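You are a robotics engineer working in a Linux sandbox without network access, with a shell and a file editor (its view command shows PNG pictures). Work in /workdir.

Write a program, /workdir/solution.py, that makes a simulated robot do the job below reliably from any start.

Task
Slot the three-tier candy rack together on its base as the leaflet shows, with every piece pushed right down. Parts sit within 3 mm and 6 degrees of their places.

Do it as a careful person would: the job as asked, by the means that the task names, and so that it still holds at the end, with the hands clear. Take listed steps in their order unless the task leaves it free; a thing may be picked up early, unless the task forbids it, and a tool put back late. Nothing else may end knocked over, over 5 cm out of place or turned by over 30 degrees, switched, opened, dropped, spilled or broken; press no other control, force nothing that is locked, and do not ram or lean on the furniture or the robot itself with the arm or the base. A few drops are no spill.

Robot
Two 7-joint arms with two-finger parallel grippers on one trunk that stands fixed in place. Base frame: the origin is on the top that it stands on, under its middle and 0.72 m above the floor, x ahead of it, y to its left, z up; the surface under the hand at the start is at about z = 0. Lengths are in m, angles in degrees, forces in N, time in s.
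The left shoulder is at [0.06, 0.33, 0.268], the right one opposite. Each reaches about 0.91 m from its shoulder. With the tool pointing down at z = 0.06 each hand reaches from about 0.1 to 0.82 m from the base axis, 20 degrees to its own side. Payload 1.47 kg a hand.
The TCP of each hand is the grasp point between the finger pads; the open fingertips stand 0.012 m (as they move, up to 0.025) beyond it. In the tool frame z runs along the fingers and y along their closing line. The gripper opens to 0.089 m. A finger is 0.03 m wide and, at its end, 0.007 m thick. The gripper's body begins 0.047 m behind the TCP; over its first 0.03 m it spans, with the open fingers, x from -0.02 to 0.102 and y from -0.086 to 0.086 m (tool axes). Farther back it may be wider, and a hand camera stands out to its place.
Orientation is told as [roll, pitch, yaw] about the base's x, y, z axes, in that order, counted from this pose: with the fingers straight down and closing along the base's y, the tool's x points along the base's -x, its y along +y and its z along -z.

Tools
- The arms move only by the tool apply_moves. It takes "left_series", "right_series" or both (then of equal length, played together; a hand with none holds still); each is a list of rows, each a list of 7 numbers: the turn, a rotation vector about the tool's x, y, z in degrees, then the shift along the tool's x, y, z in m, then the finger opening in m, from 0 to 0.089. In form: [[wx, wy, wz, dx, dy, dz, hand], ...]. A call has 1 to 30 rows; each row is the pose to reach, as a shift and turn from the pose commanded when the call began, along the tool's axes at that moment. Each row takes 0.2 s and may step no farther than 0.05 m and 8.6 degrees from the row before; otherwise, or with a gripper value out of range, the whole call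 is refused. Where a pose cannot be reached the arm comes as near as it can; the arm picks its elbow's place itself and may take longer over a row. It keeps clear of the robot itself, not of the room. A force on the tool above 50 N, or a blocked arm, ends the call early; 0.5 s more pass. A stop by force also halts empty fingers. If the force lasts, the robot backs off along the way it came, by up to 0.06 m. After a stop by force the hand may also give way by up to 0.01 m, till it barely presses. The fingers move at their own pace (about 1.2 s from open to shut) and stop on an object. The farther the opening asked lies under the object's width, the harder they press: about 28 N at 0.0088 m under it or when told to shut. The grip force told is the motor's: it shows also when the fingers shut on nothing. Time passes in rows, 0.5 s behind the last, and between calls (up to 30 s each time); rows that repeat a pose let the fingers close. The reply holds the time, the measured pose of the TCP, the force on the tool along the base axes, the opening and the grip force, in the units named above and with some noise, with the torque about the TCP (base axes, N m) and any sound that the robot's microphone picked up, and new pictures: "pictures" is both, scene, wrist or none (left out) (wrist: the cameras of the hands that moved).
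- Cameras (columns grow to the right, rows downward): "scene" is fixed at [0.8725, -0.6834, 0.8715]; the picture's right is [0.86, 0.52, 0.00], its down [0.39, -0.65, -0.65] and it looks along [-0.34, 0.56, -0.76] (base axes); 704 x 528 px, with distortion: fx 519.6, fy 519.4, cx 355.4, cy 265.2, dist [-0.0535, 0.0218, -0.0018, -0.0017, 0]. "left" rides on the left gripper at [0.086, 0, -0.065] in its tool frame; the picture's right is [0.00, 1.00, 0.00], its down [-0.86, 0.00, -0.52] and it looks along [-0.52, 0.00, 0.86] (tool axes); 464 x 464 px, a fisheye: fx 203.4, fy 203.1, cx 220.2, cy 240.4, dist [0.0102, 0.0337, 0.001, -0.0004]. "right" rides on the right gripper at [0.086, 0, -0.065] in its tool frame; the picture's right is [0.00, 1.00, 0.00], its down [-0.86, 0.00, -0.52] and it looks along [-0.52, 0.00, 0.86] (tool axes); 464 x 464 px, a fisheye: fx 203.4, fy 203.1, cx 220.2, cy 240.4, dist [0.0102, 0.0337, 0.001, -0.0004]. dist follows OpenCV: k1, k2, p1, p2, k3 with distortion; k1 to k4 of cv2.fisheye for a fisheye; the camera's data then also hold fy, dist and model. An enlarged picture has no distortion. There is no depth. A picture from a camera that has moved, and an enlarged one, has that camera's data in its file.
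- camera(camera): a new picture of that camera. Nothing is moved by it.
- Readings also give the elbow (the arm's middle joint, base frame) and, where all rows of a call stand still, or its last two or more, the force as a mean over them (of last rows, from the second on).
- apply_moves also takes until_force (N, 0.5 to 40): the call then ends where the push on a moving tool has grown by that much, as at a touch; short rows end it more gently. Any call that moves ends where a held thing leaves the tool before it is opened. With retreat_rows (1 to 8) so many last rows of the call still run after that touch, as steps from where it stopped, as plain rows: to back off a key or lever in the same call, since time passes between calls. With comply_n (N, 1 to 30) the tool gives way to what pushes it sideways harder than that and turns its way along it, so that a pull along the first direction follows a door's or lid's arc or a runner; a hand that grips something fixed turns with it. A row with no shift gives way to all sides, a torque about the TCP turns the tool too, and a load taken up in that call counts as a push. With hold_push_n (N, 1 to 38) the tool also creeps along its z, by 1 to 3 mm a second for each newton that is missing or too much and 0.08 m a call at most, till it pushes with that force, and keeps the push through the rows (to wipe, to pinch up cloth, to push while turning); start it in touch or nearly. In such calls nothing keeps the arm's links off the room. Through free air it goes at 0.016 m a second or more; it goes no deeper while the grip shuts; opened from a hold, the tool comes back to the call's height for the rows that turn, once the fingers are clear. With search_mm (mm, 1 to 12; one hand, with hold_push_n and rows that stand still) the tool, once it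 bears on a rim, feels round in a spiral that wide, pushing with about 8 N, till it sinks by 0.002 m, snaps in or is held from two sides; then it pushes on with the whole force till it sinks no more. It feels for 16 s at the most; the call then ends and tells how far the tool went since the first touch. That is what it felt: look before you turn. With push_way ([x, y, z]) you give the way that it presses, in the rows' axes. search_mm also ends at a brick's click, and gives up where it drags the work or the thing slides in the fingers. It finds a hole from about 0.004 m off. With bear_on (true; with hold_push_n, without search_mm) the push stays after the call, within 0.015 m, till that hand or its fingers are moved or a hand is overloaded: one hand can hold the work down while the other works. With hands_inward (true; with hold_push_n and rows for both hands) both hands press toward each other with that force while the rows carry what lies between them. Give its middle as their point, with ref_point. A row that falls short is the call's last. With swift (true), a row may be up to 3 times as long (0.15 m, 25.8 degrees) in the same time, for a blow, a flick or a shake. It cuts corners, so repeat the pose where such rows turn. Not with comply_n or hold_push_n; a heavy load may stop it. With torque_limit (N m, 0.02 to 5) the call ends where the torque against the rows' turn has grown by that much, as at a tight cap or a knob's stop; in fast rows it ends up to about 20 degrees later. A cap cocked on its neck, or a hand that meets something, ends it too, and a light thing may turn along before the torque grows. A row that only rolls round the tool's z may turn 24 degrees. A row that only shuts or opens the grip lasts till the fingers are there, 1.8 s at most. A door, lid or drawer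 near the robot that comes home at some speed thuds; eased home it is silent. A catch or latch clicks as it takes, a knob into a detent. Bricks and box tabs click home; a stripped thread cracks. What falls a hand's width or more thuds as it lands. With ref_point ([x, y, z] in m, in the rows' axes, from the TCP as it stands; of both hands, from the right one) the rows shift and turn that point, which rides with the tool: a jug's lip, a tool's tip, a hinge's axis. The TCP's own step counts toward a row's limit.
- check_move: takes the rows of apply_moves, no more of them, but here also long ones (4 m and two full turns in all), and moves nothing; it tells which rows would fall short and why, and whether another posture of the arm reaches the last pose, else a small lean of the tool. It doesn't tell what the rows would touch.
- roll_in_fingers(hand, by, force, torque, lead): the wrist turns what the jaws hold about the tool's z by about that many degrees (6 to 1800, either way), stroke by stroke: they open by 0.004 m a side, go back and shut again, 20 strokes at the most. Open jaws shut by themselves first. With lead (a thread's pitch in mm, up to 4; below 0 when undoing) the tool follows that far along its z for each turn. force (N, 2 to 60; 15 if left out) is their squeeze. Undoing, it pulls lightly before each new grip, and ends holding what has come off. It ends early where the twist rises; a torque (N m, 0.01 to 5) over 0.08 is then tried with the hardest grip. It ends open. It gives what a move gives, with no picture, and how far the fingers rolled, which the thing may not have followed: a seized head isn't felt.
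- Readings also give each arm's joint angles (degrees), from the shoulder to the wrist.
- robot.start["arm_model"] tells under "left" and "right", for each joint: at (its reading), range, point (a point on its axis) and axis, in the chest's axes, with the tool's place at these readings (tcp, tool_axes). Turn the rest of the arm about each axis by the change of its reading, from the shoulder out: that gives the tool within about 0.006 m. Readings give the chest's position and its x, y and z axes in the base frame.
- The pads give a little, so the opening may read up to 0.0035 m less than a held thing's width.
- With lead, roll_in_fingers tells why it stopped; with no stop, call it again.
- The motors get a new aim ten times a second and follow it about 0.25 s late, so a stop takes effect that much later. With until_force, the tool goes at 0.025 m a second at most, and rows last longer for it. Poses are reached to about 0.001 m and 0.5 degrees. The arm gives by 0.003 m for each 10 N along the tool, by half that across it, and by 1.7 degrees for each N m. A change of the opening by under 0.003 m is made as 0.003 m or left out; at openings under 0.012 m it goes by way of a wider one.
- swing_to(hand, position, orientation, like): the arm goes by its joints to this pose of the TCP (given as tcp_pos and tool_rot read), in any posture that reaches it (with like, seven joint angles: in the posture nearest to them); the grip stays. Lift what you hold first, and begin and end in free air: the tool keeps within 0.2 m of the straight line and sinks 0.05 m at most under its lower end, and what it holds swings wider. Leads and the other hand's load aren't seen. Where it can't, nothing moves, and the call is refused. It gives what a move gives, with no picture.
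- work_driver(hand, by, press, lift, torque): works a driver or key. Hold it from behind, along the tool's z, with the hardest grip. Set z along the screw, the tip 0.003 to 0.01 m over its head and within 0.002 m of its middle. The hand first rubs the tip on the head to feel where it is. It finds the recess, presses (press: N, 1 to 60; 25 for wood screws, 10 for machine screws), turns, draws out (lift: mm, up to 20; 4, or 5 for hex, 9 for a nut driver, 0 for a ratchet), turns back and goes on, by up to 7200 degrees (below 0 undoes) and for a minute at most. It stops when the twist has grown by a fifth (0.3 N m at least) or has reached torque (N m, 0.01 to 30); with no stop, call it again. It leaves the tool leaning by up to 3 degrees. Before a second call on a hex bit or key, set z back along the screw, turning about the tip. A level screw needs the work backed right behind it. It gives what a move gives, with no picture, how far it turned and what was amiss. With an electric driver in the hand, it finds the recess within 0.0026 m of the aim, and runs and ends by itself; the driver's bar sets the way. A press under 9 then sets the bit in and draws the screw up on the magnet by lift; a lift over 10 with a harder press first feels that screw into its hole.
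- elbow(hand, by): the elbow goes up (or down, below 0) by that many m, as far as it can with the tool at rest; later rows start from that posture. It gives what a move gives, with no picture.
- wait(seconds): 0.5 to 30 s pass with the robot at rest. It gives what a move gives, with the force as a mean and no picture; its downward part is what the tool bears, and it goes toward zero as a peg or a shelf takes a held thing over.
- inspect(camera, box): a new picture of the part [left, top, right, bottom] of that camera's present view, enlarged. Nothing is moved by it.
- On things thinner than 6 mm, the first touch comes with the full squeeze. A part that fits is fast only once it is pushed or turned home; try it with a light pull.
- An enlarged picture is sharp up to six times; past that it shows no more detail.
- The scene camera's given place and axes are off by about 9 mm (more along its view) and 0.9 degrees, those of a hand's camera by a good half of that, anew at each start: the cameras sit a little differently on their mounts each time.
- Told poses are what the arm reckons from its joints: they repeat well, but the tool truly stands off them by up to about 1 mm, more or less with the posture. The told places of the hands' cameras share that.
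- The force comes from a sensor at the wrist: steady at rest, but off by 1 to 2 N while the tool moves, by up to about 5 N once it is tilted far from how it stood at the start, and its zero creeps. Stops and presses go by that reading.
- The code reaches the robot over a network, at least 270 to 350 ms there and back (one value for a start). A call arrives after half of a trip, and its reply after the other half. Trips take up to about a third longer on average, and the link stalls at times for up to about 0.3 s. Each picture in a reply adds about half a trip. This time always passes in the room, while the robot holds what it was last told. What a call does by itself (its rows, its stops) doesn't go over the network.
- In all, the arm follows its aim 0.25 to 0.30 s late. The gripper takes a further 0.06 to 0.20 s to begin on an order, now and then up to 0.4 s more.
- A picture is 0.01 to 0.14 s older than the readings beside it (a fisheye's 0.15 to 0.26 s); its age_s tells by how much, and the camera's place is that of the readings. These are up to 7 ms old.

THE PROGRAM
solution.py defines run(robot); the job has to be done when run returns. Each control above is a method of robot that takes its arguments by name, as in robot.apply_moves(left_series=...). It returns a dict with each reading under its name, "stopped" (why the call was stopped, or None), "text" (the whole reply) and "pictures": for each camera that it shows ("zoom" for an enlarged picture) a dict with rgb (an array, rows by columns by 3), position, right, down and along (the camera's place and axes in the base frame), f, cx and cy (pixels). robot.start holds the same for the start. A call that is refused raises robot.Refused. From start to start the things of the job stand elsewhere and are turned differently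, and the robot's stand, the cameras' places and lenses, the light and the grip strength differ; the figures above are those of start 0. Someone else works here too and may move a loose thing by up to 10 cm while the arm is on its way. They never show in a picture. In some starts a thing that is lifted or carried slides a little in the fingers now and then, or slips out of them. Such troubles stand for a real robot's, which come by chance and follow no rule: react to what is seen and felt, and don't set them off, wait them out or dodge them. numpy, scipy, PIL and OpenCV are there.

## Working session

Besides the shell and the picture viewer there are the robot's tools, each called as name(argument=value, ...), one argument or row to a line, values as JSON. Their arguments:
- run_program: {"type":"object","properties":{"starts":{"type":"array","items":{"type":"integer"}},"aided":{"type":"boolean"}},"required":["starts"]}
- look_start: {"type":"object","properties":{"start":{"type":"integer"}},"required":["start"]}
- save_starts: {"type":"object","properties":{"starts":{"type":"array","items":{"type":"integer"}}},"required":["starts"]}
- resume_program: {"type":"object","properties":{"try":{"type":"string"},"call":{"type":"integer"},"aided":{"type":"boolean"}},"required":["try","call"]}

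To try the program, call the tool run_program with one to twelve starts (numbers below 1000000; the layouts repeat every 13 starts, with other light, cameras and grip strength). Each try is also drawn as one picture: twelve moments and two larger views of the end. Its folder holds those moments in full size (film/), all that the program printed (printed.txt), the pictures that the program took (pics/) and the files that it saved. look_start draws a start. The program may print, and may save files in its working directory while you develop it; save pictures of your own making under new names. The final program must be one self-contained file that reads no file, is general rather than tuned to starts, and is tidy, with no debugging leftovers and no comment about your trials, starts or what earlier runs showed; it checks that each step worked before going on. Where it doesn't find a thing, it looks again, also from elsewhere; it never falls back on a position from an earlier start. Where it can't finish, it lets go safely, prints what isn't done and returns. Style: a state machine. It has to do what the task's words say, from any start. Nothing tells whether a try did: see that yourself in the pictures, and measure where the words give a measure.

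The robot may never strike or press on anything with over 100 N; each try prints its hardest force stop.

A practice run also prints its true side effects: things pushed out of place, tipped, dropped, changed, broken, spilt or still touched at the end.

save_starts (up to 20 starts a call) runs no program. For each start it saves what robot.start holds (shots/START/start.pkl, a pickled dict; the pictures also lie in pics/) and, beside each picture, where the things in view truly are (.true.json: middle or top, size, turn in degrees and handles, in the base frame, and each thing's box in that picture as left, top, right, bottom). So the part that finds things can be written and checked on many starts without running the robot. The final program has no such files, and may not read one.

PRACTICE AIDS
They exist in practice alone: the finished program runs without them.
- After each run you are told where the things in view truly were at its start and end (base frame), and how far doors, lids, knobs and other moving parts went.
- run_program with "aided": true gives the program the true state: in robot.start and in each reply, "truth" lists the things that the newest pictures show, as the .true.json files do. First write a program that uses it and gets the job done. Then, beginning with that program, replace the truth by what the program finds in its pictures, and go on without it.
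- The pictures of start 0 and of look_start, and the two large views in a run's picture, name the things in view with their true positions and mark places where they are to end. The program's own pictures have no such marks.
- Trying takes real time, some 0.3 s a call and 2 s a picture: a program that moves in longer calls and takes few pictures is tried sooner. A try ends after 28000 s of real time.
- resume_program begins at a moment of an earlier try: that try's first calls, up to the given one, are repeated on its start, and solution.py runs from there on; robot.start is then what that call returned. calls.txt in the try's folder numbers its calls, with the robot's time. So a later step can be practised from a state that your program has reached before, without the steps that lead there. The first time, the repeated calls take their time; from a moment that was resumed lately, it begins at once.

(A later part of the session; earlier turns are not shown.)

run_program(
  starts=[39,40,41,42,43,44,45,46,49,50,51,52],
  aided=true,
)

```text
start 39: the program ran to its end; ended at 933 s after 361 calls; force stops 0; side effects: none; picture: runs/022_start39/film.png
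truly, at the start (base frame, m): stepped rack side middle [0.457, -0.355, 0.083], turned 90.0 degrees; stepped rack side middle [0.405, -0.355, 0.083], turned 90.0 degrees; slotted rack shelf middle [0.656, 0.245, 0.029], turned 90.0 degrees; slotted rack shelf middle [0.486, 0.245, 0.029], turned 90.0 degrees; slotted rack shelf middle [0.571, 0.245, 0.029], turned 90.0 degrees; rack lip middle [0.665, -0.355, 0.052], turned 90.0 degrees; rack lip middle [0.613, -0.355, 0.052], turned 90.0 degrees; rack lip middle [0.561, -0.355, 0.052], turned 90.0 degrees; rack header middle [0.509, -0.355, 0.07], turned 90.0 degrees; lane divider middle [0.405, 0.153, 0.033], turned 180.0 degrees; lane divider middle [0.405, 0.199, 0.033], turned 180.0 degrees; lane divider middle [0.405, 0.245, 0.033], turned 180.0 degrees; lane divider middle [0.405, 0.291, 0.033], turned 180.0 degrees; lane divider middle [0.405, 0.337, 0.033], turned 180.0 degrees; candy rack leaflet middle [0.249, 0.238, 0.133], turned 90.0 degrees; candy rack base middle [0.535, -0.055, 0.022], turned 90.0 degrees
truly, at the end (base frame, m): stepped rack side middle [0.535, -0.156, 0.084], turned -180.0 degrees; stepped rack side middle [0.535, 0.045, 0.084], turned -180.0 degrees; slotted rack shelf middle [0.535, -0.056, 0.109], turned 90.0 degrees; slotted rack shelf middle [0.597, -0.055, 0.084], turned 90.0 degrees; slotted rack shelf middle [0.473, -0.056, 0.134], turned 90.0 degrees; rack lip middle [0.628, -0.055, 0.067], turned 90.0 degrees; rack lip middle [0.566, -0.056, 0.092], turned 90.0 degrees; rack lip middle [0.504, -0.056, 0.117], turned 90.0 degrees; rack header middle [0.442, -0.056, 0.16], turned 90.0 degrees; lane divider middle [0.598, -0.088, 0.097], turned 180.0 degrees; lane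 divider middle [0.598, -0.022, 0.097], turned -180.0 degrees; lane divider middle [0.536, -0.089, 0.122], turned -180.0 degrees; lane divider middle [0.536, -0.023, 0.122], turned 180.0 degrees; lane divider middle [0.473, -0.056, 0.147], turned 180.0 degrees; painted trim middle [0.37, 0.76, 0.189], turned -90.0 degrees; routing template middle [0.22, 0.76, 0.189], turned -90.0 degrees
   DROP 44 align left side tool at [  0.1  99.5 169.4]
left side: it slipped out of the fingers
   DROP 76 align right side tool at [  -0.8 -100.8  124.4]
right side: it slipped out of the fingers
   TEXT 79 search right side stopped in row 2 (right hand): the held thing left the tool; the commanded pose is now the measured one
   DROP 213 transport lip 3 tool at [-28.8  -0.3 239.4]
lip 3: it slipped out of the fingers
The rack is assembled.
TRUE worst 1.3 mm, tilt 0, clock 932

start 40: the program ran to its end; ended at 902 s after 377 calls; force stops 0; side effects: none; picture: runs/022_start40/film.png
truly, at the start (base frame, m): stepped rack side middle [0.214, -0.15, 0.083], turned 45.0 degrees; stepped rack side middle [0.177, -0.113, 0.083], turned 45.0 degrees; slotted rack shelf middle [0.779, 0.134, 0.029], turned 45.0 degrees; slotted rack shelf middle [0.658, 0.254, 0.029], turned 45.0 degrees; slotted rack shelf middle [0.718, 0.194, 0.029], turned 45.0 degrees; rack lip middle [0.361, -0.297, 0.052], turned 45.0 degrees; rack lip middle [0.324, -0.26, 0.052], turned 45.0 degrees; rack lip middle [0.287, -0.223, 0.052], turned 45.0 degrees; rack header middle [0.25, -0.187, 0.07], turned 45.0 degrees; lane divider middle [0.536, 0.246, 0.033], turned 135.0 degrees; lane divider middle [0.569, 0.279, 0.033], turned 135.0 degrees; lane divider middle [0.601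, 0.311, 0.033], turned 135.0 degrees; lane divider middle [0.634, 0.344, 0.033], turned 135.0 degrees; lane divider middle [0.666, 0.376, 0.033], turned 135.0 degrees; candy rack leaflet middle [0.534, 0.482, 0.133], turned 48.0 degrees; candy rack base middle [0.481, 0.007, 0.022], turned 45.0 degrees
truly, at the end (base frame, m): stepped rack side middle [0.41, -0.063, 0.084], turned 135.0 degrees; stepped rack side middle [0.551, 0.078, 0.084], turned 135.0 degrees; slotted rack shelf middle [0.481, 0.007, 0.109], turned 45.0 degrees; slotted rack shelf middle [0.525, -0.036, 0.084], turned 45.0 degrees; slotted rack shelf middle [0.437, 0.051, 0.134], turned 45.0 degrees; rack lip middle [0.546, -0.058, 0.067], turned 45.0 degrees; rack lip middle [0.503, -0.014, 0.092], turned 45.0 degrees; rack lip middle [0.459, 0.029, 0.117], turned 45.0 degrees; rack header middle [0.415, 0.073, 0.16], turned 45.0 degrees; lane divider middle [0.502, -0.06, 0.097], turned 135.0 degrees; lane divider middle [0.548, -0.013, 0.097], turned 135.0 degrees; lane divider middle [0.458, -0.016, 0.122], turned 135.0 degrees; lane divider middle [0.504, 0.031, 0.122], turned 135.0 degrees; lane divider middle [0.437, 0.051, 0.147], turned 135.0 degrees; candy rack leaflet middle [0.534, 0.482, 0.133], turned 48.0 degrees
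   DROP 236 align divider 2 tool at [ 64.5  33.1 140.3]
divider 2: it slipped out of the fingers
   DROP 286 transport divider 3 tool at [-104.1  239.2  260.1]
divider 3: it slipped out of the fingers
The rack is assembled.
TRUE worst 1.5 mm, tilt 0, clock 901

start 41: the program ran to its end; ended at 944 s after 375 calls; force stops 0; side effects: none; picture: runs/022_start41/film.png
truly, at the start (base frame, m): stepped rack side middle [0.214, -0.15, 0.083], turned 45.0 degrees; stepped rack side middle [0.177, -0.113, 0.083], turned 45.0 degrees; slotted rack shelf middle [0.779, 0.134, 0.029], turned 45.0 degrees; slotted rack shelf middle [0.658, 0.254, 0.029], turned 45.0 degrees; slotted rack shelf middle [0.718, 0.194, 0.029], turned 45.0 degrees; rack lip middle [0.361, -0.297, 0.052], turned 45.0 degrees; rack lip middle [0.324, -0.26, 0.052], turned 45.0 degrees; rack lip middle [0.287, -0.223, 0.052], turned 45.0 degrees; rack header middle [0.25, -0.187, 0.07], turned 45.0 degrees; lane divider middle [0.536, 0.246, 0.033], turned 135.0 degrees; lane divider middle [0.569, 0.279, 0.033], turned 135.0 degrees; lane divider middle [0.601, 0.311, 0.033], turned 135.0 degrees; lane divider middle [0.634, 0.344, 0.033], turned 135.0 degrees; lane divider middle [0.666, 0.376, 0.033], turned 135.0 degrees; candy rack leaflet middle [0.495, 0.484, 0.133], turned 46.0 degrees; candy rack base middle [0.481, 0.007, 0.022], turned 45.0 degrees
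truly, at the end (base frame, m): stepped rack side middle [0.41, -0.064, 0.084], turned 135.0 degrees; stepped rack side middle [0.552, 0.078, 0.084], turned 135.0 degrees; slotted rack shelf middle [0.482, 0.007, 0.109], turned 45.0 degrees; slotted rack shelf middle [0.525, -0.037, 0.084], turned 45.0 degrees; slotted rack shelf middle [0.437, 0.05, 0.134], turned 45.0 degrees; rack lip middle [0.547, -0.059, 0.067], turned 45.0 degrees; rack lip middle [0.503, -0.015, 0.092], turned 45.0 degrees; rack lip middle [0.459, 0.029, 0.117], turned 45.0 degrees; rack header middle [0.416, 0.073, 0.16], turned 45.0 degrees; lane divider middle [0.502, -0.06, 0.097], turned 135.0 degrees; lane divider middle [0.549, -0.014, 0.097], turned 135.0 degrees; lane divider middle [0.458, -0.017, 0.122], turned 135.0 degrees; lane divider middle [0.505, 0.03, 0.122], turned 135.0 degrees; lane divider middle [0.438, 0.05, 0.147], turned 135.0 degrees; candy rack leaflet middle [0.495, 0.484, 0.133], turned 46.0 degrees
   DROP 100 transport shelf 2 tool at [  0.2 -48.7 176.3]
shelf 2: it slipped out of the fingers
   DROP 245 align divider 1 tool at [ 69.6 -33.5 171. ]
divider 1: it slipped out of the fingers
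The rack is assembled.
TRUE worst 0.9 mm, tilt 0, clock 943

start 42: the program ran to its end; ended at 932 s after 373 calls; force stops 0; side effects: none; picture: runs/022_start42/film.png
truly, at the start (base frame, m): stepped rack side middle [0.457, -0.355, 0.083], turned 90.0 degrees; stepped rack side middle [0.405, -0.355, 0.083], turned 90.0 degrees; slotted rack shelf middle [0.656, 0.245, 0.029], turned 90.0 degrees; slotted rack shelf middle [0.486, 0.245, 0.029], turned 90.0 degrees; slotted rack shelf middle [0.571, 0.245, 0.029], turned 90.0 degrees; rack lip middle [0.665, -0.355, 0.052], turned 90.0 degrees; rack lip middle [0.613, -0.355, 0.052], turned 90.0 degrees; rack lip middle [0.561, -0.355, 0.052], turned 90.0 degrees; rack header middle [0.509, -0.355, 0.07], turned 90.0 degrees; lane divider middle [0.405, 0.153, 0.033], turned 180.0 degrees; lane divider middle [0.405, 0.199, 0.033], turned 180.0 degrees; lane divider middle [0.405, 0.245, 0.033], turned 180.0 degrees; lane divider middle [0.405, 0.291, 0.033], turned 180.0 degrees; lane divider middle [0.405, 0.337, 0.033], turned 180.0 degrees; candy rack leaflet middle [0.227, 0.277, 0.133], turned 88.0 degrees; candy rack base middle [0.535, -0.055, 0.022], turned 90.0 degrees
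truly, at the end (base frame, m): stepped rack side middle [0.535, -0.155, 0.084], turned 180.0 degrees; stepped rack side middle [0.535, 0.045, 0.084], turned 180.0 degrees; slotted rack shelf middle [0.535, -0.056, 0.109], turned 90.0 degrees; slotted rack shelf middle [0.597, -0.056, 0.084], turned 90.0 degrees; slotted rack shelf middle [0.473, -0.056, 0.134], turned 90.0 degrees; rack lip middle [0.628, -0.055, 0.067], turned 90.0 degrees; rack lip middle [0.566, -0.055, 0.092], turned 90.0 degrees; rack lip middle [0.504, -0.056, 0.117], turned 90.0 degrees; rack header middle [0.442, -0.055, 0.16], turned 90.0 degrees; lane divider middle [0.597, -0.089, 0.097], turned -180.0 degrees; lane divider middle [0.597, -0.023, 0.097], turned 180.0 degrees; lane divider middle [0.535, -0.089, 0.122], turned 180.0 degrees; lane divider middle [0.535, -0.023, 0.122], turned 180.0 degrees; lane divider middle [0.474, -0.056, 0.147], turned 180.0 degrees; painted trim middle [0.37, 0.76, 0.189], turned -90.0 degrees; routing template middle [0.22, 0.76, 0.189], turned -90.0 degrees
   DROP 100 transport shelf 2 tool at [  0.1   0.3 173.6]
shelf 2: it slipped out of the fingers
   DROP 206 transport lip 3 tool at [-16.9 -66.5 238.1]
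lip 3: it slipped out of the fingers
The rack is assembled.
TRUE worst 1.3 mm, tilt 0, clock 930

start 43: the program ran to its end; ended at 1198 s after 469 calls; force stops 0; side effects: none; picture: runs/022_start43/film.png
truly, at the start (base frame, m): stepped rack side middle [0.457, -0.355, 0.083], turned 90.0 degrees; stepped rack side middle [0.405, -0.355, 0.083], turned 90.0 degrees; slotted rack shelf middle [0.656, 0.245, 0.029], turned 90.0 degrees; slotted rack shelf middle [0.486, 0.245, 0.029], turned 90.0 degrees; slotted rack shelf middle [0.571, 0.245, 0.029], turned 90.0 degrees; rack lip middle [0.665, -0.355, 0.052], turned 90.0 degrees; rack lip middle [0.613, -0.355, 0.052], turned 90.0 degrees; rack lip middle [0.561, -0.355, 0.052], turned 90.0 degrees; rack header middle [0.509, -0.355, 0.07], turned 90.0 degrees; lane divider middle [0.405, 0.153, 0.033], turned 180.0 degrees; lane divider middle [0.405, 0.199, 0.033], turned 180.0 degrees; lane divider middle [0.405, 0.245, 0.033], turned 180.0 degrees; lane divider middle [0.405, 0.291, 0.033], turned 180.0 degrees; lane divider middle [0.405, 0.337, 0.033], turned 180.0 degrees; candy rack leaflet middle [0.23, 0.291, 0.133], turned 90.0 degrees; candy rack base middle [0.535, -0.055, 0.022], turned 90.0 degrees
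truly, at the end (base frame, m): stepped rack side middle [0.535, -0.156, 0.084], turned 180.0 degrees; stepped rack side middle [0.535, 0.044, 0.084], turned 180.0 degrees; slotted rack shelf middle [0.535, -0.056, 0.109], turned 90.0 degrees; slotted rack shelf middle [0.597, -0.056, 0.084], turned 90.0 degrees; slotted rack shelf middle [0.473, -0.056, 0.134], turned 90.0 degrees; rack lip middle [0.628, -0.056, 0.067], turned 90.0 degrees; rack lip middle [0.566, -0.056, 0.092], turned 90.0 degrees; rack lip middle [0.504, -0.056, 0.117], turned 90.0 degrees; rack header middle [0.442, -0.056, 0.16], turned 90.0 degrees; lane divider middle [0.597, -0.089, 0.097], turned -180.0 degrees; lane divider middle [0.597, -0.023, 0.097], turned -180.0 degrees; lane divider middle [0.536, -0.089, 0.122], turned 180.0 degrees; lane divider middle [0.536, -0.023, 0.122], turned 180.0 degrees; lane divider middle [0.473, -0.056, 0.147], turned 180.0 degrees; painted trim middle [0.37, 0.76, 0.189], turned -90.0 degrees; routing template middle [0.22, 0.76, 0.189], turned -90.0 degrees
   DROP 42 transport left side tool at [  0.4  99.5 250. ]
left side: it slipped out of the fingers
lip 2: it stops 3 mm above its seat
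lip 2: it stops 3 mm above its seat
lip 2: it stops 3 mm above its seat
lip 2: it meets the rack on its way down
lip 2: it stops 4 mm above its seat
   DROP 281 align lip 3 tool at [-29.    0.9 217.5]
lip 3: it slipped out of the fingers
shelf 1: it does not sit in its place
shelf 1: no hand can get at it
shelf 1: no hand can get at it
shelf 1: no hand can get at it
shelf 1: no hand can get at it
shelf 1: no hand can get at it
shelf 1: no hand can get at it
shelf 1: no hand can get at it
shelf 1: no hand can get at it
Not done: shelf 1

start 44: the program ran to its end; ended at 1365 s after 566 calls; force stops 0; side effects: none; picture: runs/022_start44/film.png
truly, at the start (base frame, m): stepped rack side middle [0.214, -0.15, 0.083], turned 45.0 degrees; stepped rack side middle [0.177, -0.113, 0.083], turned 45.0 degrees; slotted rack shelf middle [0.779, 0.134, 0.029], turned 45.0 degrees; slotted rack shelf middle [0.658, 0.254, 0.029], turned 45.0 degrees; slotted rack shelf middle [0.718, 0.194, 0.029], turned 45.0 degrees; rack lip middle [0.361, -0.297, 0.052], turned 45.0 degrees; rack lip middle [0.324, -0.26, 0.052], turned 45.0 degrees; rack lip middle [0.287, -0.223, 0.052], turned 45.0 degrees; rack header middle [0.25, -0.187, 0.07], turned 45.0 degrees; lane divider middle [0.536, 0.246, 0.033], turned 135.0 degrees; lane divider middle [0.569, 0.279, 0.033], turned 135.0 degrees; lane divider middle [0.601, 0.311, 0.033], turned 135.0 degrees; lane divider middle [0.634, 0.344, 0.033], turned 135.0 degrees; lane divider middle [0.666, 0.376, 0.033], turned 135.0 degrees; candy rack leaflet middle [0.523, 0.469, 0.133], turned 47.0 degrees; candy rack base middle [0.481, 0.007, 0.022], turned 45.0 degrees
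truly, at the end (base frame, m): stepped rack side middle [0.411, -0.064, 0.084], turned 135.0 degrees; stepped rack side middle [0.552, 0.078, 0.084], turned 135.0 degrees; slotted rack shelf middle [0.481, 0.007, 0.109], turned 45.0 degrees; slotted rack shelf middle [0.525, -0.037, 0.084], turned 45.0 degrees; slotted rack shelf middle [0.437, 0.051, 0.134], turned 45.0 degrees; rack lip middle [0.547, -0.059, 0.067], turned -135.0 degrees; rack lip middle [0.503, -0.015, 0.092], turned -135.0 degrees; rack lip middle [0.459, 0.029, 0.117], turned 45.0 degrees; rack header middle [0.415, 0.073, 0.173], turned 45.0 degrees; lane divider middle [0.536, 0.246, 0.033], turned 135.0 degrees; lane divider middle [0.569, 0.279, 0.033], turned 135.0 degrees; lane divider middle [0.601, 0.311, 0.033], turned 135.0 degrees; lane divider middle [0.634, 0.344, 0.033], turned 135.0 degrees; lane divider middle [0.666, 0.376, 0.033], turned 135.0 degrees; candy rack leaflet middle [0.54, 0.511, 0.133], turned 45.0 degrees
   DROP 60 transport right side tool at [ -64.9 -267.3  234.1]
right side: it slipped out of the fingers
   TEXT 136 lift shelf 2 stopped in row 4 (left hand): the held thing left the tool; the commanded pose is now the measured one
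shelf 2: it slipped out of the fingers
   TEXT 165 lift shelf 2 stopped in row 4 (left hand): the held thing left the tool; the commanded pose is now the measured one
shelf 2: it slipped out of the fingers
   DROP 194 lift shelf 2 tool at [110.2 238.8  55. ]
shelf 2: it slipped out of the fingers
   DROP 262 transport lip 1 tool at [ 94.8  -0.2 220.1]
lip 1: it slipped out of the fingers
   DROP 324 lift lip 2 tool at [  78.8 -302.   220.1]
lip 2: it slipped out of the fingers
   DROP 406 transport header tool at [-95.4  -0.6 261.5]
header: it slipped out of the fingers
   REFUSED swing_to hand_over header it found no way there; nothing moved
header: it meets the rack on its way down
header: it meets the rack on its way down
header: it meets the rack on its way down
header: it meets the rack on its way down
header: it meets the rack on its way down
header: it meets the rack on its way down
header: it stops 13 mm above its seat
header: it stops 13 mm above its seat
Not done: header, divider 1, divider 2, divider 3, divider 4, divider 5

start 45: the program ran to its end; ended at 830 s after 349 calls; force stops 0; side effects: none; picture: runs/022_start45/film.png
truly, at the start (base frame, m): stepped rack side middle [0.214, -0.15, 0.083], turned 45.0 degrees; stepped rack side middle [0.177, -0.113, 0.083], turned 45.0 degrees; slotted rack shelf middle [0.779, 0.134, 0.029], turned 45.0 degrees; slotted rack shelf middle [0.658, 0.254, 0.029], turned 45.0 degrees; slotted rack shelf middle [0.718, 0.194, 0.029], turned 45.0 degrees; rack lip middle [0.361, -0.297, 0.052], turned 45.0 degrees; rack lip middle [0.324, -0.26, 0.052], turned 45.0 degrees; rack lip middle [0.287, -0.223, 0.052], turned 45.0 degrees; rack header middle [0.25, -0.187, 0.07],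 turned 45.0 degrees; lane divider middle [0.536, 0.246, 0.033], turned 135.0 degrees; lane divider middle [0.569, 0.279, 0.033], turned 135.0 degrees; lane divider middle [0.601, 0.311, 0.033], turned 135.0 degrees; lane divider middle [0.634, 0.344, 0.033], turned 135.0 degrees; lane divider middle [0.666, 0.376, 0.033], turned 135.0 degrees; candy rack leaflet middle [0.493, 0.499, 0.133], turned 34.0 degrees; candy rack base middle [0.481, 0.007, 0.022], turned 45.0 degrees
truly, at the end (base frame, m): stepped rack side middle [0.41, -0.063, 0.084], turned 135.0 degrees; stepped rack side middle [0.552, 0.078, 0.084], turned 135.0 degrees; slotted rack shelf middle [0.481, 0.008, 0.109], turned 45.0 degrees; slotted rack shelf middle [0.525, -0.036, 0.084], turned 45.0 degrees; slotted rack shelf middle [0.437, 0.051, 0.134], turned 45.0 degrees; rack lip middle [0.546, -0.058, 0.067], turned 45.0 degrees; rack lip middle [0.503, -0.014, 0.092], turned 45.0 degrees; rack lip middle [0.459, 0.03, 0.117], turned 45.0 degrees; rack header middle [0.415, 0.073, 0.16], turned 45.0 degrees; lane divider middle [0.501, -0.059, 0.097], turned 135.0 degrees; lane divider middle [0.575, 0.137, 0.017], turned 135.0 degrees; lane divider middle [0.601, 0.311, 0.033], turned 135.0 degrees; lane divider middle [0.634, 0.344, 0.033], turned 135.0 degrees; lane divider middle [0.666, 0.376, 0.033], turned 135.0 degrees; candy rack leaflet middle [0.493, 0.499, 0.133], turned 34.0 degrees
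   DROP 60 transport right side tool at [  -6.4 -116.4  234.4]
right side: it slipped out of the fingers
   DROP 176 transport lip 1 tool at [ 107.  -100.4  220.1]
lip 1: it slipped out of the fingers
   DROP 306 transport divider 2 tool at [ 44.2  57.7 190.6]
divider 2: it slipped out of the fingers
divider 2: no hand can get at it
divider 2: no hand can get at it
divider 2: no hand can get at it
divider 2: no hand can get at it
divider 2: no hand can get at it
divider 2: no hand can get at it
divider 2: no hand can get at it
divider 2: no hand can get at it
Not done: divider 2, divider 3, divider 4, divider 5

start 46: the program ran to its end; ended at 1217 s after 500 calls; force stops 0; side effects: none; picture: runs/022_start46/film.png
truly, at the start (base frame, m): stepped rack side middle [0.214, -0.15, 0.083], turned 45.0 degrees; stepped rack side middle [0.177, -0.113, 0.083], turned 45.0 degrees; slotted rack shelf middle [0.779, 0.134, 0.029], turned 45.0 degrees; slotted rack shelf middle [0.658, 0.254, 0.029], turned 45.0 degrees; slotted rack shelf middle [0.718, 0.194, 0.029], turned 45.0 degrees; rack lip middle [0.361, -0.297, 0.052], turned 45.0 degrees; rack lip middle [0.324, -0.26, 0.052], turned 45.0 degrees; rack lip middle [0.287, -0.223, 0.052], turned 45.0 degrees; rack header middle [0.25, -0.187, 0.07], turned 45.0 degrees; lane divider middle [0.536, 0.246, 0.033], turned 135.0 degrees; lane divider middle [0.569, 0.279, 0.033], turned 135.0 degrees; lane divider middle [0.601, 0.311, 0.033], turned 135.0 degrees; lane divider middle [0.634, 0.344, 0.033], turned 135.0 degrees; lane divider middle [0.666, 0.376, 0.033], turned 135.0 degrees; candy rack base middle [0.481, 0.007, 0.022], turned 45.0 degrees; rack jig board middle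 [0.481, 0.007, 0.023], turned 45.0 degrees
truly, at the end (base frame, m): stepped rack side middle [0.41, -0.063, 0.084], turned 135.0 degrees; stepped rack side middle [0.551, 0.078, 0.084], turned 135.0 degrees; slotted rack shelf middle [0.481, 0.008, 0.109], turned 45.0 degrees; slotted rack shelf middle [0.524, -0.036, 0.084], turned 45.0 degrees; slotted rack shelf middle [0.437, 0.052, 0.134], turned 45.0 degrees; rack lip middle [0.546, -0.058, 0.067], turned 45.0 degrees; rack lip middle [0.502, -0.014, 0.092], turned 45.0 degrees; rack lip middle [0.458, 0.03, 0.117], turned 45.0 degrees; rack header middle [0.415, 0.073, 0.16], turned -135.0 degrees; lane divider middle [0.501, -0.059, 0.097], turned 135.0 degrees; lane divider middle [0.547, -0.012, 0.097], turned 135.0 degrees; lane divider middle [0.457, -0.016, 0.122], turned 135.0 degrees; lane divider middle [0.504, 0.031, 0.122], turned 135.0 degrees; lane divider middle [0.437, 0.052, 0.147], turned 135.0 degrees; candy rack leaflet middle [0.473, 0.504, 0.133], turned 43.0 degrees
   DROP 61 align right side tool at [  -0.4 -100.6  124.4]
right side: it slipped out of the fingers
   TEXT 64 search right side stopped in row 3 (right hand): the held thing left the tool; the commanded pose is now the measured one
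   DROP 87 transport shelf 1 tool at [ 18.  120.  173.4]
shelf 1: it slipped out of the fingers
   DROP 235 transport lip 3 tool at [-28.6   0.1 238.7]
lip 3: it slipped out of the fingers
   DROP 285 transport header tool at [-94.9  -0.6 261. ]
header: it slipped out of the fingers
header: the right arm cannot follow its path
header: the right arm cannot follow its path
   REFUSED swing_to find header it found no way there; nothing moved
header: the right arm cannot follow its path
   REFUSED swing_to find header it found no way there; nothing moved
header: the right arm cannot follow its path
   REFUSED swing_to hand_over header it found no way there; nothing moved
   DROP 362 transport divider 1 tool at [-127.9  208.1  250.6]
divider 1: it slipped out of the fingers
The rack is assembled.
TRUE worst 2.3 mm, tilt 0, clock 1216

start 49: the program ran to its end; ended at 638 s after 245 calls; force stops 0; side effects: none; picture: runs/022_start49/film.png
truly, at the start (base frame, m): stepped rack side middle [0.457, -0.355, 0.083], turned 90.0 degrees; stepped rack side middle [0.405, -0.355, 0.083], turned 90.0 degrees; slotted rack shelf middle [0.656, 0.245, 0.029], turned 90.0 degrees; slotted rack shelf middle [0.486, 0.245, 0.029], turned 90.0 degrees; slotted rack shelf middle [0.571, 0.245, 0.029], turned 90.0 degrees; rack lip middle [0.665, -0.355, 0.052], turned 90.0 degrees; rack lip middle [0.613, -0.355, 0.052], turned 90.0 degrees; rack lip middle [0.561, -0.355, 0.052], turned 90.0 degrees; rack header middle [0.509, -0.355, 0.07], turned 90.0 degrees; lane divider middle [0.405, 0.153, 0.033], turned 180.0 degrees; lane divider middle [0.405, 0.199, 0.033], turned 180.0 degrees; lane divider middle [0.405, 0.245, 0.033], turned 180.0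 degrees; lane divider middle [0.405, 0.291, 0.033], turned 180.0 degrees; lane divider middle [0.405, 0.337, 0.033], turned 180.0 degrees; candy rack leaflet middle [0.244, 0.24, 0.133], turned 91.0 degrees; candy rack base middle [0.535, -0.055, 0.022], turned 90.0 degrees
truly, at the end (base frame, m): stepped rack side middle [0.535, -0.155, 0.084], turned 180.0 degrees; stepped rack side middle [0.535, 0.045, 0.084], turned -180.0 degrees; slotted rack shelf middle [0.534, -0.056, 0.109], turned 90.0 degrees; slotted rack shelf middle [0.597, -0.056, 0.084], turned 90.0 degrees; slotted rack shelf middle [0.473, -0.056, 0.134], turned 90.0 degrees; rack lip middle [0.628, -0.055, 0.067], turned 90.0 degrees; rack lip middle [0.565, -0.055, 0.092], turned 90.0 degrees; rack lip middle [0.537, -0.356, 0.072], turned 90.0 degrees; rack header middle [0.508, -0.355, 0.07], turned 90.0 degrees; lane divider middle [0.405, 0.153, 0.033], turned 180.0 degrees; lane divider middle [0.405, 0.199, 0.033], turned 180.0 degrees; lane divider middle [0.405, 0.245, 0.033], turned 180.0 degrees; lane divider middle [0.405, 0.291, 0.033], turned 180.0 degrees; lane divider middle [0.405, 0.337, 0.033], turned 180.0 degrees; painted trim middle [0.37, 0.76, 0.189], turned -90.0 degrees; routing template middle [0.22, 0.76, 0.189], turned -90.0 degrees
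   DROP 159 align lip 2 tool at [ 33.4   0.4 179.6]
lip 2: it slipped out of the fingers
   DROP 207 transport lip 3 tool at [   8.  -199.7  239.2]
lip 3: it slipped out of the fingers
lip 3: no hand can get at it
lip 3: no hand can get at it
lip 3: no hand can get at it
lip 3: no hand can get at it
lip 3: no hand can get at it
lip 3: no hand can get at it
lip 3: no hand can get at it
lip 3: no hand can get at it
Not done: lip 3, header, divider 1, divider 2, divider 3, divider 4, divider 5

start 50: the program ran to its end; ended at 818 s after 344 calls; force stops 0; side effects: none; picture: runs/022_start50/film.png
truly, at the start (base frame, m): stepped rack side middle [0.214, -0.15, 0.083], turned 45.0 degrees; stepped rack side middle [0.177, -0.113, 0.083], turned 45.0 degrees; slotted rack shelf middle [0.779, 0.134, 0.029], turned 45.0 degrees; slotted rack shelf middle [0.658, 0.254, 0.029], turned 45.0 degrees; slotted rack shelf middle [0.718, 0.194, 0.029], turned 45.0 degrees; rack lip middle [0.361, -0.297, 0.052], turned 45.0 degrees; rack lip middle [0.324, -0.26, 0.052], turned 45.0 degrees; rack lip middle [0.287, -0.223, 0.052], turned 45.0 degrees; rack header middle [0.25, -0.187, 0.07], turned 45.0 degrees; lane divider middle [0.536, 0.246, 0.033], turned 135.0 degrees; lane divider middle [0.569, 0.279, 0.033], turned 135.0 degrees; lane divider middle [0.601, 0.311, 0.033], turned 135.0 degrees; lane divider middle [0.634, 0.344, 0.033], turned 135.0 degrees; lane divider middle [0.666, 0.376, 0.033], turned 135.0 degrees; candy rack base middle [0.481, 0.007, 0.022], turned 45.0 degrees; rack jig board middle [0.481, 0.007, 0.023], turned 45.0 degrees
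truly, at the end (base frame, m): stepped rack side middle [0.41, -0.063, 0.084], turned 135.0 degrees; stepped rack side middle [0.551, 0.078, 0.084], turned 135.0 degrees; slotted rack shelf middle [0.481, 0.007, 0.109], turned 45.0 degrees; slotted rack shelf middle [0.524, -0.036, 0.084], turned 45.0 degrees; slotted rack shelf middle [0.437, 0.052, 0.134], turned 45.0 degrees; rack lip middle [0.546, -0.059, 0.067], turned 45.0 degrees; rack lip middle [0.503, -0.015, 0.092], turned 45.0 degrees; rack lip middle [0.459, 0.029, 0.117], turned 45.0 degrees; rack header middle [0.308, -0.089, 0.143], turned 45.0 degrees; lane divider middle [0.536, 0.246, 0.033], turned 135.0 degrees; lane divider middle [0.569, 0.279, 0.033], turned 135.0 degrees; lane divider middle [0.601, 0.311, 0.033], turned 135.0 degrees; lane divider middle [0.634, 0.344, 0.033], turned 135.0 degrees; lane divider middle [0.666, 0.376, 0.033], turned 135.0 degrees; candy rack leaflet middle [0.482, 0.501, 0.133], turned 35.0 degrees
   DROP 42 transport left side tool at [-109.7 -238.7  248.3]
left side: it slipped out of the fingers
   DROP 88 align right side tool at [   0.3 -101.   123.5]
right side: it slipped out of the fingers
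   TEXT 134 lift shelf 2 stopped in row 8 (left hand): the held thing left the tool; the commanded pose is now the measured one
shelf 2: it slipped out of the fingers
   DROP 239 transport lip 3 tool at [-28.9   0.2 239.2]
lip 3: it slipped out of the fingers
   DROP 289 transport header tool at [-79.4 -66.  261.3]
header: it slipped out of the fingers
   REFUSED swing_to find header it found no way there; nothing moved
header: the left arm cannot follow its path
   REFUSED swing_to find header it found no way there; nothing moved
header: the left arm cannot follow its path
   REFUSED swing_to find header it found no way there; nothing moved
header: the left arm cannot follow its path
   REFUSED swing_to find header it found no way there; nothing moved
header: the left arm cannot follow its path
   REFUSED swing_to find header it found no way there; nothing moved
header: the left arm cannot follow its path
   REFUSED swing_to find header it found no way there; nothing moved
header: the left arm cannot follow its path
   REFUSED swing_to find header it found no way there; nothing moved
header: the left arm cannot follow its path
   REFUSED swing_to find header it found no way there; nothing moved
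header: the left arm cannot follow its path
Not done: header, divider 1, divider 2, divider 3, divider 4, divider 5

start 51: the program ran to its end; ended at 900 s after 359 calls; force stops 0; side effects: none; picture: runs/022_start51/film.png
truly, at the start (base frame, m): stepped rack side middle [0.457, -0.355, 0.083], turned 90.0 degrees; stepped rack side middle [0.405, -0.355, 0.083], turned 90.0 degrees; slotted rack shelf middle [0.656, 0.245, 0.029], turned 90.0 degrees; slotted rack shelf middle [0.486, 0.245, 0.029], turned 90.0 degrees; slotted rack shelf middle [0.571, 0.245, 0.029], turned 90.0 degrees; rack lip middle [0.665, -0.355, 0.052], turned 90.0 degrees; rack lip middle [0.613, -0.355, 0.052], turned 90.0 degrees; rack lip middle [0.561, -0.355, 0.052], turned 90.0 degrees; rack header middle [0.509, -0.355, 0.07], turned 90.0 degrees; lane divider middle [0.405, 0.153, 0.033], turned 180.0 degrees; lane divider middle [0.405, 0.199, 0.033], turned 180.0 degrees; lane divider middle [0.405, 0.245, 0.033], turned 180.0 degrees; lane divider middle [0.405, 0.291, 0.033], turned 180.0 degrees; lane divider middle [0.405, 0.337, 0.033], turned 180.0 degrees; candy rack leaflet middle [0.241, 0.255, 0.133], turned 90.0 degrees; candy rack base middle [0.535, -0.055, 0.022], turned 90.0 degrees
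truly, at the end (base frame, m): stepped rack side middle [0.535, -0.155, 0.084], turned -180.0 degrees; stepped rack side middle [0.534, 0.045, 0.084], turned -180.0 degrees; slotted rack shelf middle [0.535, -0.054, 0.109], turned 90.0 degrees; slotted rack shelf middle [0.596, -0.054, 0.084], turned 90.0 degrees; slotted rack shelf middle [0.473, -0.055, 0.134], turned 90.0 degrees; rack lip middle [0.627, -0.055, 0.067], turned 90.0 degrees; rack lip middle [0.565, -0.055, 0.092], turned 90.0 degrees; rack lip middle [0.503, -0.055, 0.117], turned 90.0 degrees; rack header middle [0.442, -0.055, 0.16], turned 90.0 degrees; lane divider middle [0.596, -0.087, 0.097], turned 180.0 degrees; lane divider middle [0.596, -0.021, 0.097], turned -180.0 degrees; lane divider middle [0.535, -0.088, 0.122], turned -180.0 degrees; lane divider middle [0.535, -0.022, 0.122], turned -180.0 degrees; lane divider middle [0.473, -0.055, 0.147], turned -180.0 degrees; painted trim middle [0.37, 0.76, 0.189], turned -90.0 degrees; routing template middle [0.22, 0.76, 0.189], turned -90.0 degrees
   DROP 41 transport left side tool at [ -0.3 100.2 248.9]
left side: it slipped out of the fingers
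   DROP 129 transport shelf 3 tool at [ -2.9 180.  167.1]
shelf 3: it slipped out of the fingers
The rack is assembled.
TRUE worst 1.3 mm, tilt 0, clock 899

start 52: the simulator could not run this start; take another
```

```bash
cd /workdir/dev; grep -n "lip 2\|shelf 1\|measure" ../runs/022_start43/notes.txt | awk -F: '$1>60' | sed -n '1,200p' | grep -v "choose" | cut -c1-200 | awk '/find lip 2/{p=1} p' | head -48; tail -45 ../runs/022_start43/notes.txt | grep -v "choose\|recover\|no hand" | cut -c1-200
```

```text
129:191 find lip 2 496.3 r [  78.4 -298.4  -15.5] [ 0.  0. 90.]  true-est [-0.4 -1.6  1. ] tilt 0 grip 2 w6 direct cpu 0.3
131:194 approach lip 2 498.7 r [  78.1 -297.7  -15.6] [ 0.  0. 90.]  true-est [-0.1 -2.3  1.1] tilt 0 grip 2 w6 direct cpu 0.1
132:195 grasp lip 2 504.3 at [-298.1  -47.   -41.4   -0.    -0.    -0. ] F [-0.1  0.1 -0.2] true-est [-0.  -1.9  1.5] tilt 0 cpu 0.0
133:197 lift lip 2 508.6 at [-298.6  -47.2  109.3   -0.    -0.     0.1] F [-0.   0.1 -1.1] true-est [-0.2 -2.4  0.8] tilt 0 cpu 0.0
134:      measure 200 slip [ 2.3  0.3 -1.7  0.1  0.1  0.1] drift [ 0.4  0.1 -0.3  0.1 -0.1 -0. ] q 0.83
135:199 transport lip 2 512.2 at [ -2.   -1.5 110.2  -0.1  -0.1   0. ] F [-0.5  0.5 -1. ] true-est [ 0.6 -0.9 -0.1] tilt 0 cpu 2.0
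136:      measure 203 slip [ 2.2 -0.2 -2.3 -0.2  0.  -0.1] drift [ 0.7  0.  -0.1  0.1 -0.1  0.1] q 0.80
137:201 align lip 2 518.5 at [-0.2 -1.8 68.6  0.2 -0.2  0.1] F [-0.4  0.4 -1. ] true-est [ 0.1 -0.7 -0.5] tilt 0 cpu 1.9
138:      measure 208 slip [ 2.6  0.4 -2.9  0.2  0.1  0. ] drift [ 0.8 -0.7  0.4  0.1 -0.1  0. ] q 0.67
139:204 insert lip 2 551.4 at [ 0.6 -0.1  2.5 -0.8 -0.1  0.2] F [-0.8 -2.4  9.3] true-est [-0.6  0.5 -0.4] tilt 1 cpu 1.7
140:lip 2: it stops 3 mm above its seat
141:210 recover lip 2 553.2 at [ 0.6  0.   2.5 -0.8 -0.1  0.2] F [ 0.3 -1.8  8.8] true-est [-0.5  0.5 -0.4] tilt 1 cpu 0.0
142:211 lift lip 2 555.7 at [ 0.6  1.5 31.4 -0.7 -0.1 -0.1] F [ 4.2 -0.1 -2.4] true-est [-0.   0.5 -0.3] tilt 1 cpu 0.0
143:      measure 213 slip [ 2.3 -0.  -3.2  0.1  0.2 -0.2] drift [ 1.3 -1.   0.4  0.2 -0.1  0. ] q 0.78
144:212 transport lip 2 558.1 at [ -0.4  -1.7 103.7   0.3   0.1   0.1] F [-0.6  0.1 -1.1] true-est [-0.9  0.3 -1.6] tilt 0 cpu 1.6
145:      measure 216 slip [ 2.6  0.4 -3.1  0.1  0.  -0. ] drift [ 1.2 -1.2  0.2  0.  -0.1 -0. ] q 0.74
146:214 align lip 2 563.9 at [ 1.1  0.5 68.9  0.5 -0.   0. ] F [-0.  -0.2 -1. ] true-est [-0.8  0.9 -0.8] tilt 0 cpu 1.6
147:      measure 221 slip [ 2.7 -0.1 -3.4  0.1  0.3 -0.2] drift [ 1.3 -1.1  0.2  0.2 -0.1  0. ] q 0.72
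148:217 insert lip 2 597.1 at [ 0.1 -0.4  3.2  1.7  0.2 -0.5] F [-2.  -0.1  3.2] true-est [-1.5  0.8 -2.1] tilt 2 cpu 1.6
149:lip 2: it stops 3 mm above its seat
150:223 recover lip 2 598.9 at [ 0.1 -0.4  3.2  1.7  0.2 -0.5] F [-2.1 -0.2  3.1] true-est [-1.5  0.8 -2.1] tilt 2 cpu 0.0
151:224 lift lip 2 601.4 at [-0.3 -0.1 37.7  1.6  0.2  0. ] F [-0.2  0.3 -1. ] true-est [-1.1  1.2 -1.6] tilt 2 cpu 0.0
152:      measure 226 slip [ 2.1 -0.1 -3.2  0.1  0.4 -0.1] drift [ 1.5 -0.8  0.5  0.1 -0.1 -0.1] q 0.76
153:225 transport lip 2 603.8 at [ -1.8  -2.3 101.2   0.    0.2   0.6] F [-0.1  0.4 -1.4] true-est [-1.3  0.6 -1.1] tilt 0 cpu 1.7
154:      measure 229 slip [ 2.3  0.3 -2.8  0.1  0.3  0. ] drift [ 1.3 -0.9  0.1  0.1 -0.1 -0.1] q 0.76
155:227 align lip 2 609.5 at [-0.6 -1.4 66.8  0.1  0.1  0.5] F [-0.   0.2 -1.1] true-est [-0.5  0.6 -0.7] tilt 0 cpu 1.6
156:      measure 234 slip [ 1.4  0.3 -3.6 -0.   0.8  0. ] drift [ 1.2 -1.   0.7  0.  -0.1 -0. ] q 0.67
157:230 insert lip 2 641.9 at [ 1.6 -0.2  3.  -0.6  0.7 -0.7] F [ 2.5 -3.1  8.2] true-est [-0.8 -0.  -0.9] tilt 1 cpu 1.7
158:lip 2: it stops 3 mm above its seat
159:236 recover lip 2 643.9 at [ 1.8 -0.3  3.  -0.7  0.7 -0.7] F [ 2.7 -2.8  8.2] true-est [-0.8 -0.2 -0.9] tilt 1 cpu 0.0
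160:237 lift lip 2 646.4 at [ 2.2  1.5 32.  -0.6  0.7 -0.1] F [ 3.8  0.3 -2.2] true-est [-0.1 -0.6 -0.9] tilt 2 cpu 0.0
161:      measure 239 slip [ 1.7  0.3 -3.  -0.1  0.8  0. ] drift [ 1.6 -1.   0.1  0.1 -0.1 -0.1] q 0.77
162:238 transport lip 2 648.8 at [ -1.4  -0.7 102.5   0.7  -0.    0.1] F [-0.4  0.6 -1.1] true-est [-0.2  0.4 -0.4] tilt 1 cpu 1.7
163:      measure 242 slip [ 1.7  0.3 -3.5  0.   0.9 -0. ] drift [ 1.6 -1.2  0.1  0.1 -0.1 -0.1] q 0.76
164:240 align lip 2 654.8 at [ 0.5  0.5 68.6  0.6  0.   0.2] F [-0.7  0.4 -0.9] true-est [-0.9  0.4 -1.5] tilt 1 cpu 1.7
165:243 insert lip 2 659.1 at [ 0.6 -0.1 60.1  0.7  0.   0.2] F [-0.6 -0.1  0.3] true-est [-0.6  0.3 -2. ] tilt 1 cpu 0.0
166:lip 2: it meets the rack on its way down
167:244 recover lip 2 661.0 at [ 0.8 -0.  60.1  0.7  0.   0.3] F [-0.5  0.1  0.1] true-est [-0.5  0.1 -2. ] tilt 1 cpu 0.0
168:245 lift lip 2 663.6 at [ 0.7  0.7 96.4  0.6  0.   0.2] F [-0.   0.5 -1.1] true-est [-0.7  0.2 -1.3] tilt 1 cpu 0.0
169:      measure 247 slip [ 1.5 -0.2 -3.3 -0.3  1.  -0.2] drift [ 1.6 -0.8  0.1  0.2 -0.1 -0. ] q 0.79
170:246 transport lip 2 665.7 at [-1.5 -2.6 95.8 -0.1 -0.2 -0.2] F [-0.4  0.4 -1.2] true-est [-0.5  0.6 -1.7] tilt 0 cpu 1.7
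171:      measure 250 slip [ 2.3 -0.2 -3.9 -0.2  1.  -0.1] drift [ 1.6 -1.2  0.1  0.1 -0.1  0. ] q 0.82
172:248 align lip 2 671.5 at [-0.5 -1.6 68.6 -0.1 -0.2 -0.2] F [-0.4  0.1 -1.3] true-est [-1.5  1.6 -1.5] tilt 0 cpu 1.7
173:      measure 255 slip [ 2.1 -0.2 -4.7  0.2  1.2 -0.1] drift [ 2.  -1.2  0.9  0.  -0.1 -0.1] q 0.69
174:251 insert lip 2 703.9 at [-2.7 -2.4  4.3 -0.3  0.3  0.3] F [-2.7  3.6  6. ] true-est [-2.3  1.6 -2.2] tilt 1 cpu 1.6
175:lip 2: it stops 4 mm above its seat
176:257 recover lip 2 705.7 at [-2.9 -2.4  4.3 -0.3  0.3  0.3] F [-3.1  3.3  5.9] true-est [-2.3  1.8 -2.2] tilt 1 cpu 0.0
177:258 lift lip 2 708.3 at [-7.5 -3.  35.8 -0.3  0.5  0.4] F [-2.   0.2 -1.7] true-est [-1.8  2.2 -1.7] tilt 1 cpu 0.0
455 find shelf 1 1170.6 r [61.3 -1.  59.1] [-3.  0. 90.] loose true-est [0.5 0.  0.4] tilt 0 cpu 1.1
456 find shelf 1 1173.5 r [61.3 -1.  59.1] [-3.  0. 90.] loose true-est [0.5 0.  0.4] tilt 0 cpu 1.1
457 find shelf 1 1176.5 r [61.3 -1.  59.1] [-3.  0. 90.] loose true-est [0.5 0.  0.4] tilt 0 cpu 1.4
458 find shelf 1 1179.7 r [61.3 -1.  59.1] [-3.  0. 90.] loose true-est [0.5 0.  0.4] tilt 0 cpu 1.2
      match side [-0.2 -0.   0.1  0.2  0.2 -0. ] err [0.1 0.3 0.1 0.2 0.1 0.1] sup 0.74 slots 0.00 seen 0.24
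      match side [ -0.3  -0.  -11.9   0.2   0.2  -0. ] err [0.1 0.3 0.1 0.2 0.1 0.1] sup 0.75 slots 0.00 seen 0.24
      match side [ 0.3 -0.9  0.6 -0.  -0.1 -0.2] err [0.1 0.1 0.1 0.1 0.1 0. ] sup 0.79 slots 0.00 seen 0.32
      match side [  0.3  -0.9 -11.4  -0.   -0.1  -0.2] err [0.1 0.1 0.1 0.1 0.1 0. ] sup 0.79 slots 0.00 seen 0.32
      match two-slot shelf [-1.  -0.2  0.2 -0.5  0.1 -0.1] err [0.1 0.1 0.1 0.3 0.  0. ] sup 0.79 slots 0.68 seen 0.53
      match two-slot shelf [ -1.   -0.2 -11.8  -0.6   0.1  -0.1] err [0.1 0.1 0.1 0.3 0.  0. ] sup 0.80 slots 0.68 seen 0.53
      match one-slot shelf [-1.   0.2  0.2 -0.4  0.1 -0.1] err [0.1 0.1 0.1 0.3 0.  0. ] sup 0.84 slots 0.74 seen 0.58
      match one-slot shelf [ -1.    0.3 -11.8  -0.5   0.1  -0.1] err [0.1 0.1 0.1 0.3 0.  0. ] sup 0.84 slots 0.72 seen 0.58
      match lip [-0.8 -0.6  0.2 -0.1 -0.  -0.1] err [0.1 0.1 0.1 0.1 0.  0. ] sup 0.87 slots 0.00 seen 0.58
      match lip [ -0.8  -0.6 -11.8  -0.1  -0.   -0.1] err [0.1 0.1 0.1 0.1 0.  0. ] sup 0.87 slots 0.00 seen 0.58
      match lip [-0.6 -0.4  0.3 -0.1  0.  -0. ] err [0.1 0.2 0.1 0.2 0.  0. ] sup 0.86 slots 0.00 seen 0.44
      match lip [ -0.6  -0.4 -11.7  -0.1   0.   -0. ] err [0.1 0.2 0.1 0.2 0.  0. ] sup 0.86 slots 0.00 seen 0.44
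      match lip [-0.6 -0.1  0.4  0.   0.   0.1] err [0.1 0.2 0.1 0.2 0.  0. ] sup 0.93 slots 0.00 seen 0.44
      match lip [ -0.6  -0.1 -11.6   0.    0.    0.1] err [0.1 0.2 0.1 0.2 0.  0. ] sup 0.92 slots 0.00 seen 0.44
      match header [-0.6  0.   0.5  0.1  0.1 -0. ] err [0.1 0.1 0.1 0.  0.  0. ] sup 0.86 slots 0.00 seen 0.49
      match header [ -0.6   0.  -11.5   0.1   0.1  -0. ] err [0.1 0.1 0.1 0.  0.  0. ] sup 0.87 slots 0.00 seen 0.49
      match divider [ 0.2 -0.5  0.4  0.2  0.1 -0.1] err [0.1 0.2 0.1 0.4 0.4 0.2] sup 0.84 slots 0.00 seen 0.47
      match divider [  0.2  -0.5 -11.6   0.4  -0.   -0.2] err [0.1 0.2 0.1 0.5 0.4 0.2] sup 0.84 slots 0.00 seen 0.47
      match divider [ 0.4 -1.3  0.4  0.3 -0.1  0.1] err [0.1 0.2 0.1 0.4 0.4 0.2] sup 0.85 slots 0.00 seen 0.47
      match divider [  0.4  -0.9 -11.6   1.2  -0.4   0.2] err [0.1 0.2 0.1 0.5 0.4 0.2] sup 0.81 slots 0.00 seen 0.47
      match divider [ 0.7 -0.9  0.4  0.   0.  -0.3] err [0.1 0.2 0.1 0.4 0.4 0.2] sup 0.89 slots 0.00 seen 0.46
      match divider [  0.7  -0.9 -11.5  -0.1   0.1  -0.4] err [0.1 0.2 0.1 0.4 0.4 0.2] sup 0.89 slots 0.00 seen 0.46
      match divider [ 0.7 -1.7  0.5  0.   0.  -0.3] err [0.1 0.2 0.1 0.4 0.4 0.2] sup 0.87 slots 0.00 seen 0.46
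      match divider [  0.3  -0.9 -12.    0.7  -0.4  -0.5] err [0.1 0.2 0.1 0.5 0.5 0.3] sup 0.78 slots 0.00 seen 0.45
      match divider [-0.2 -0.7  0.5  1.4 -0.2 -0.2] err [0.1 0.2 0.1 0.4 0.4 0.2] sup 0.87 slots 0.00 seen 0.45
      match divider [ -0.3  -0.4 -11.5   2.1  -0.2  -0.3] err [0.1 0.2 0.1 0.4 0.4 0.2] sup 0.87 slots 0.00 seen 0.45
459 inspect  1197.2  cpu 3.7
470 finish divider 5 1197.2  cpu 0.0
Not done: shelf 1
```

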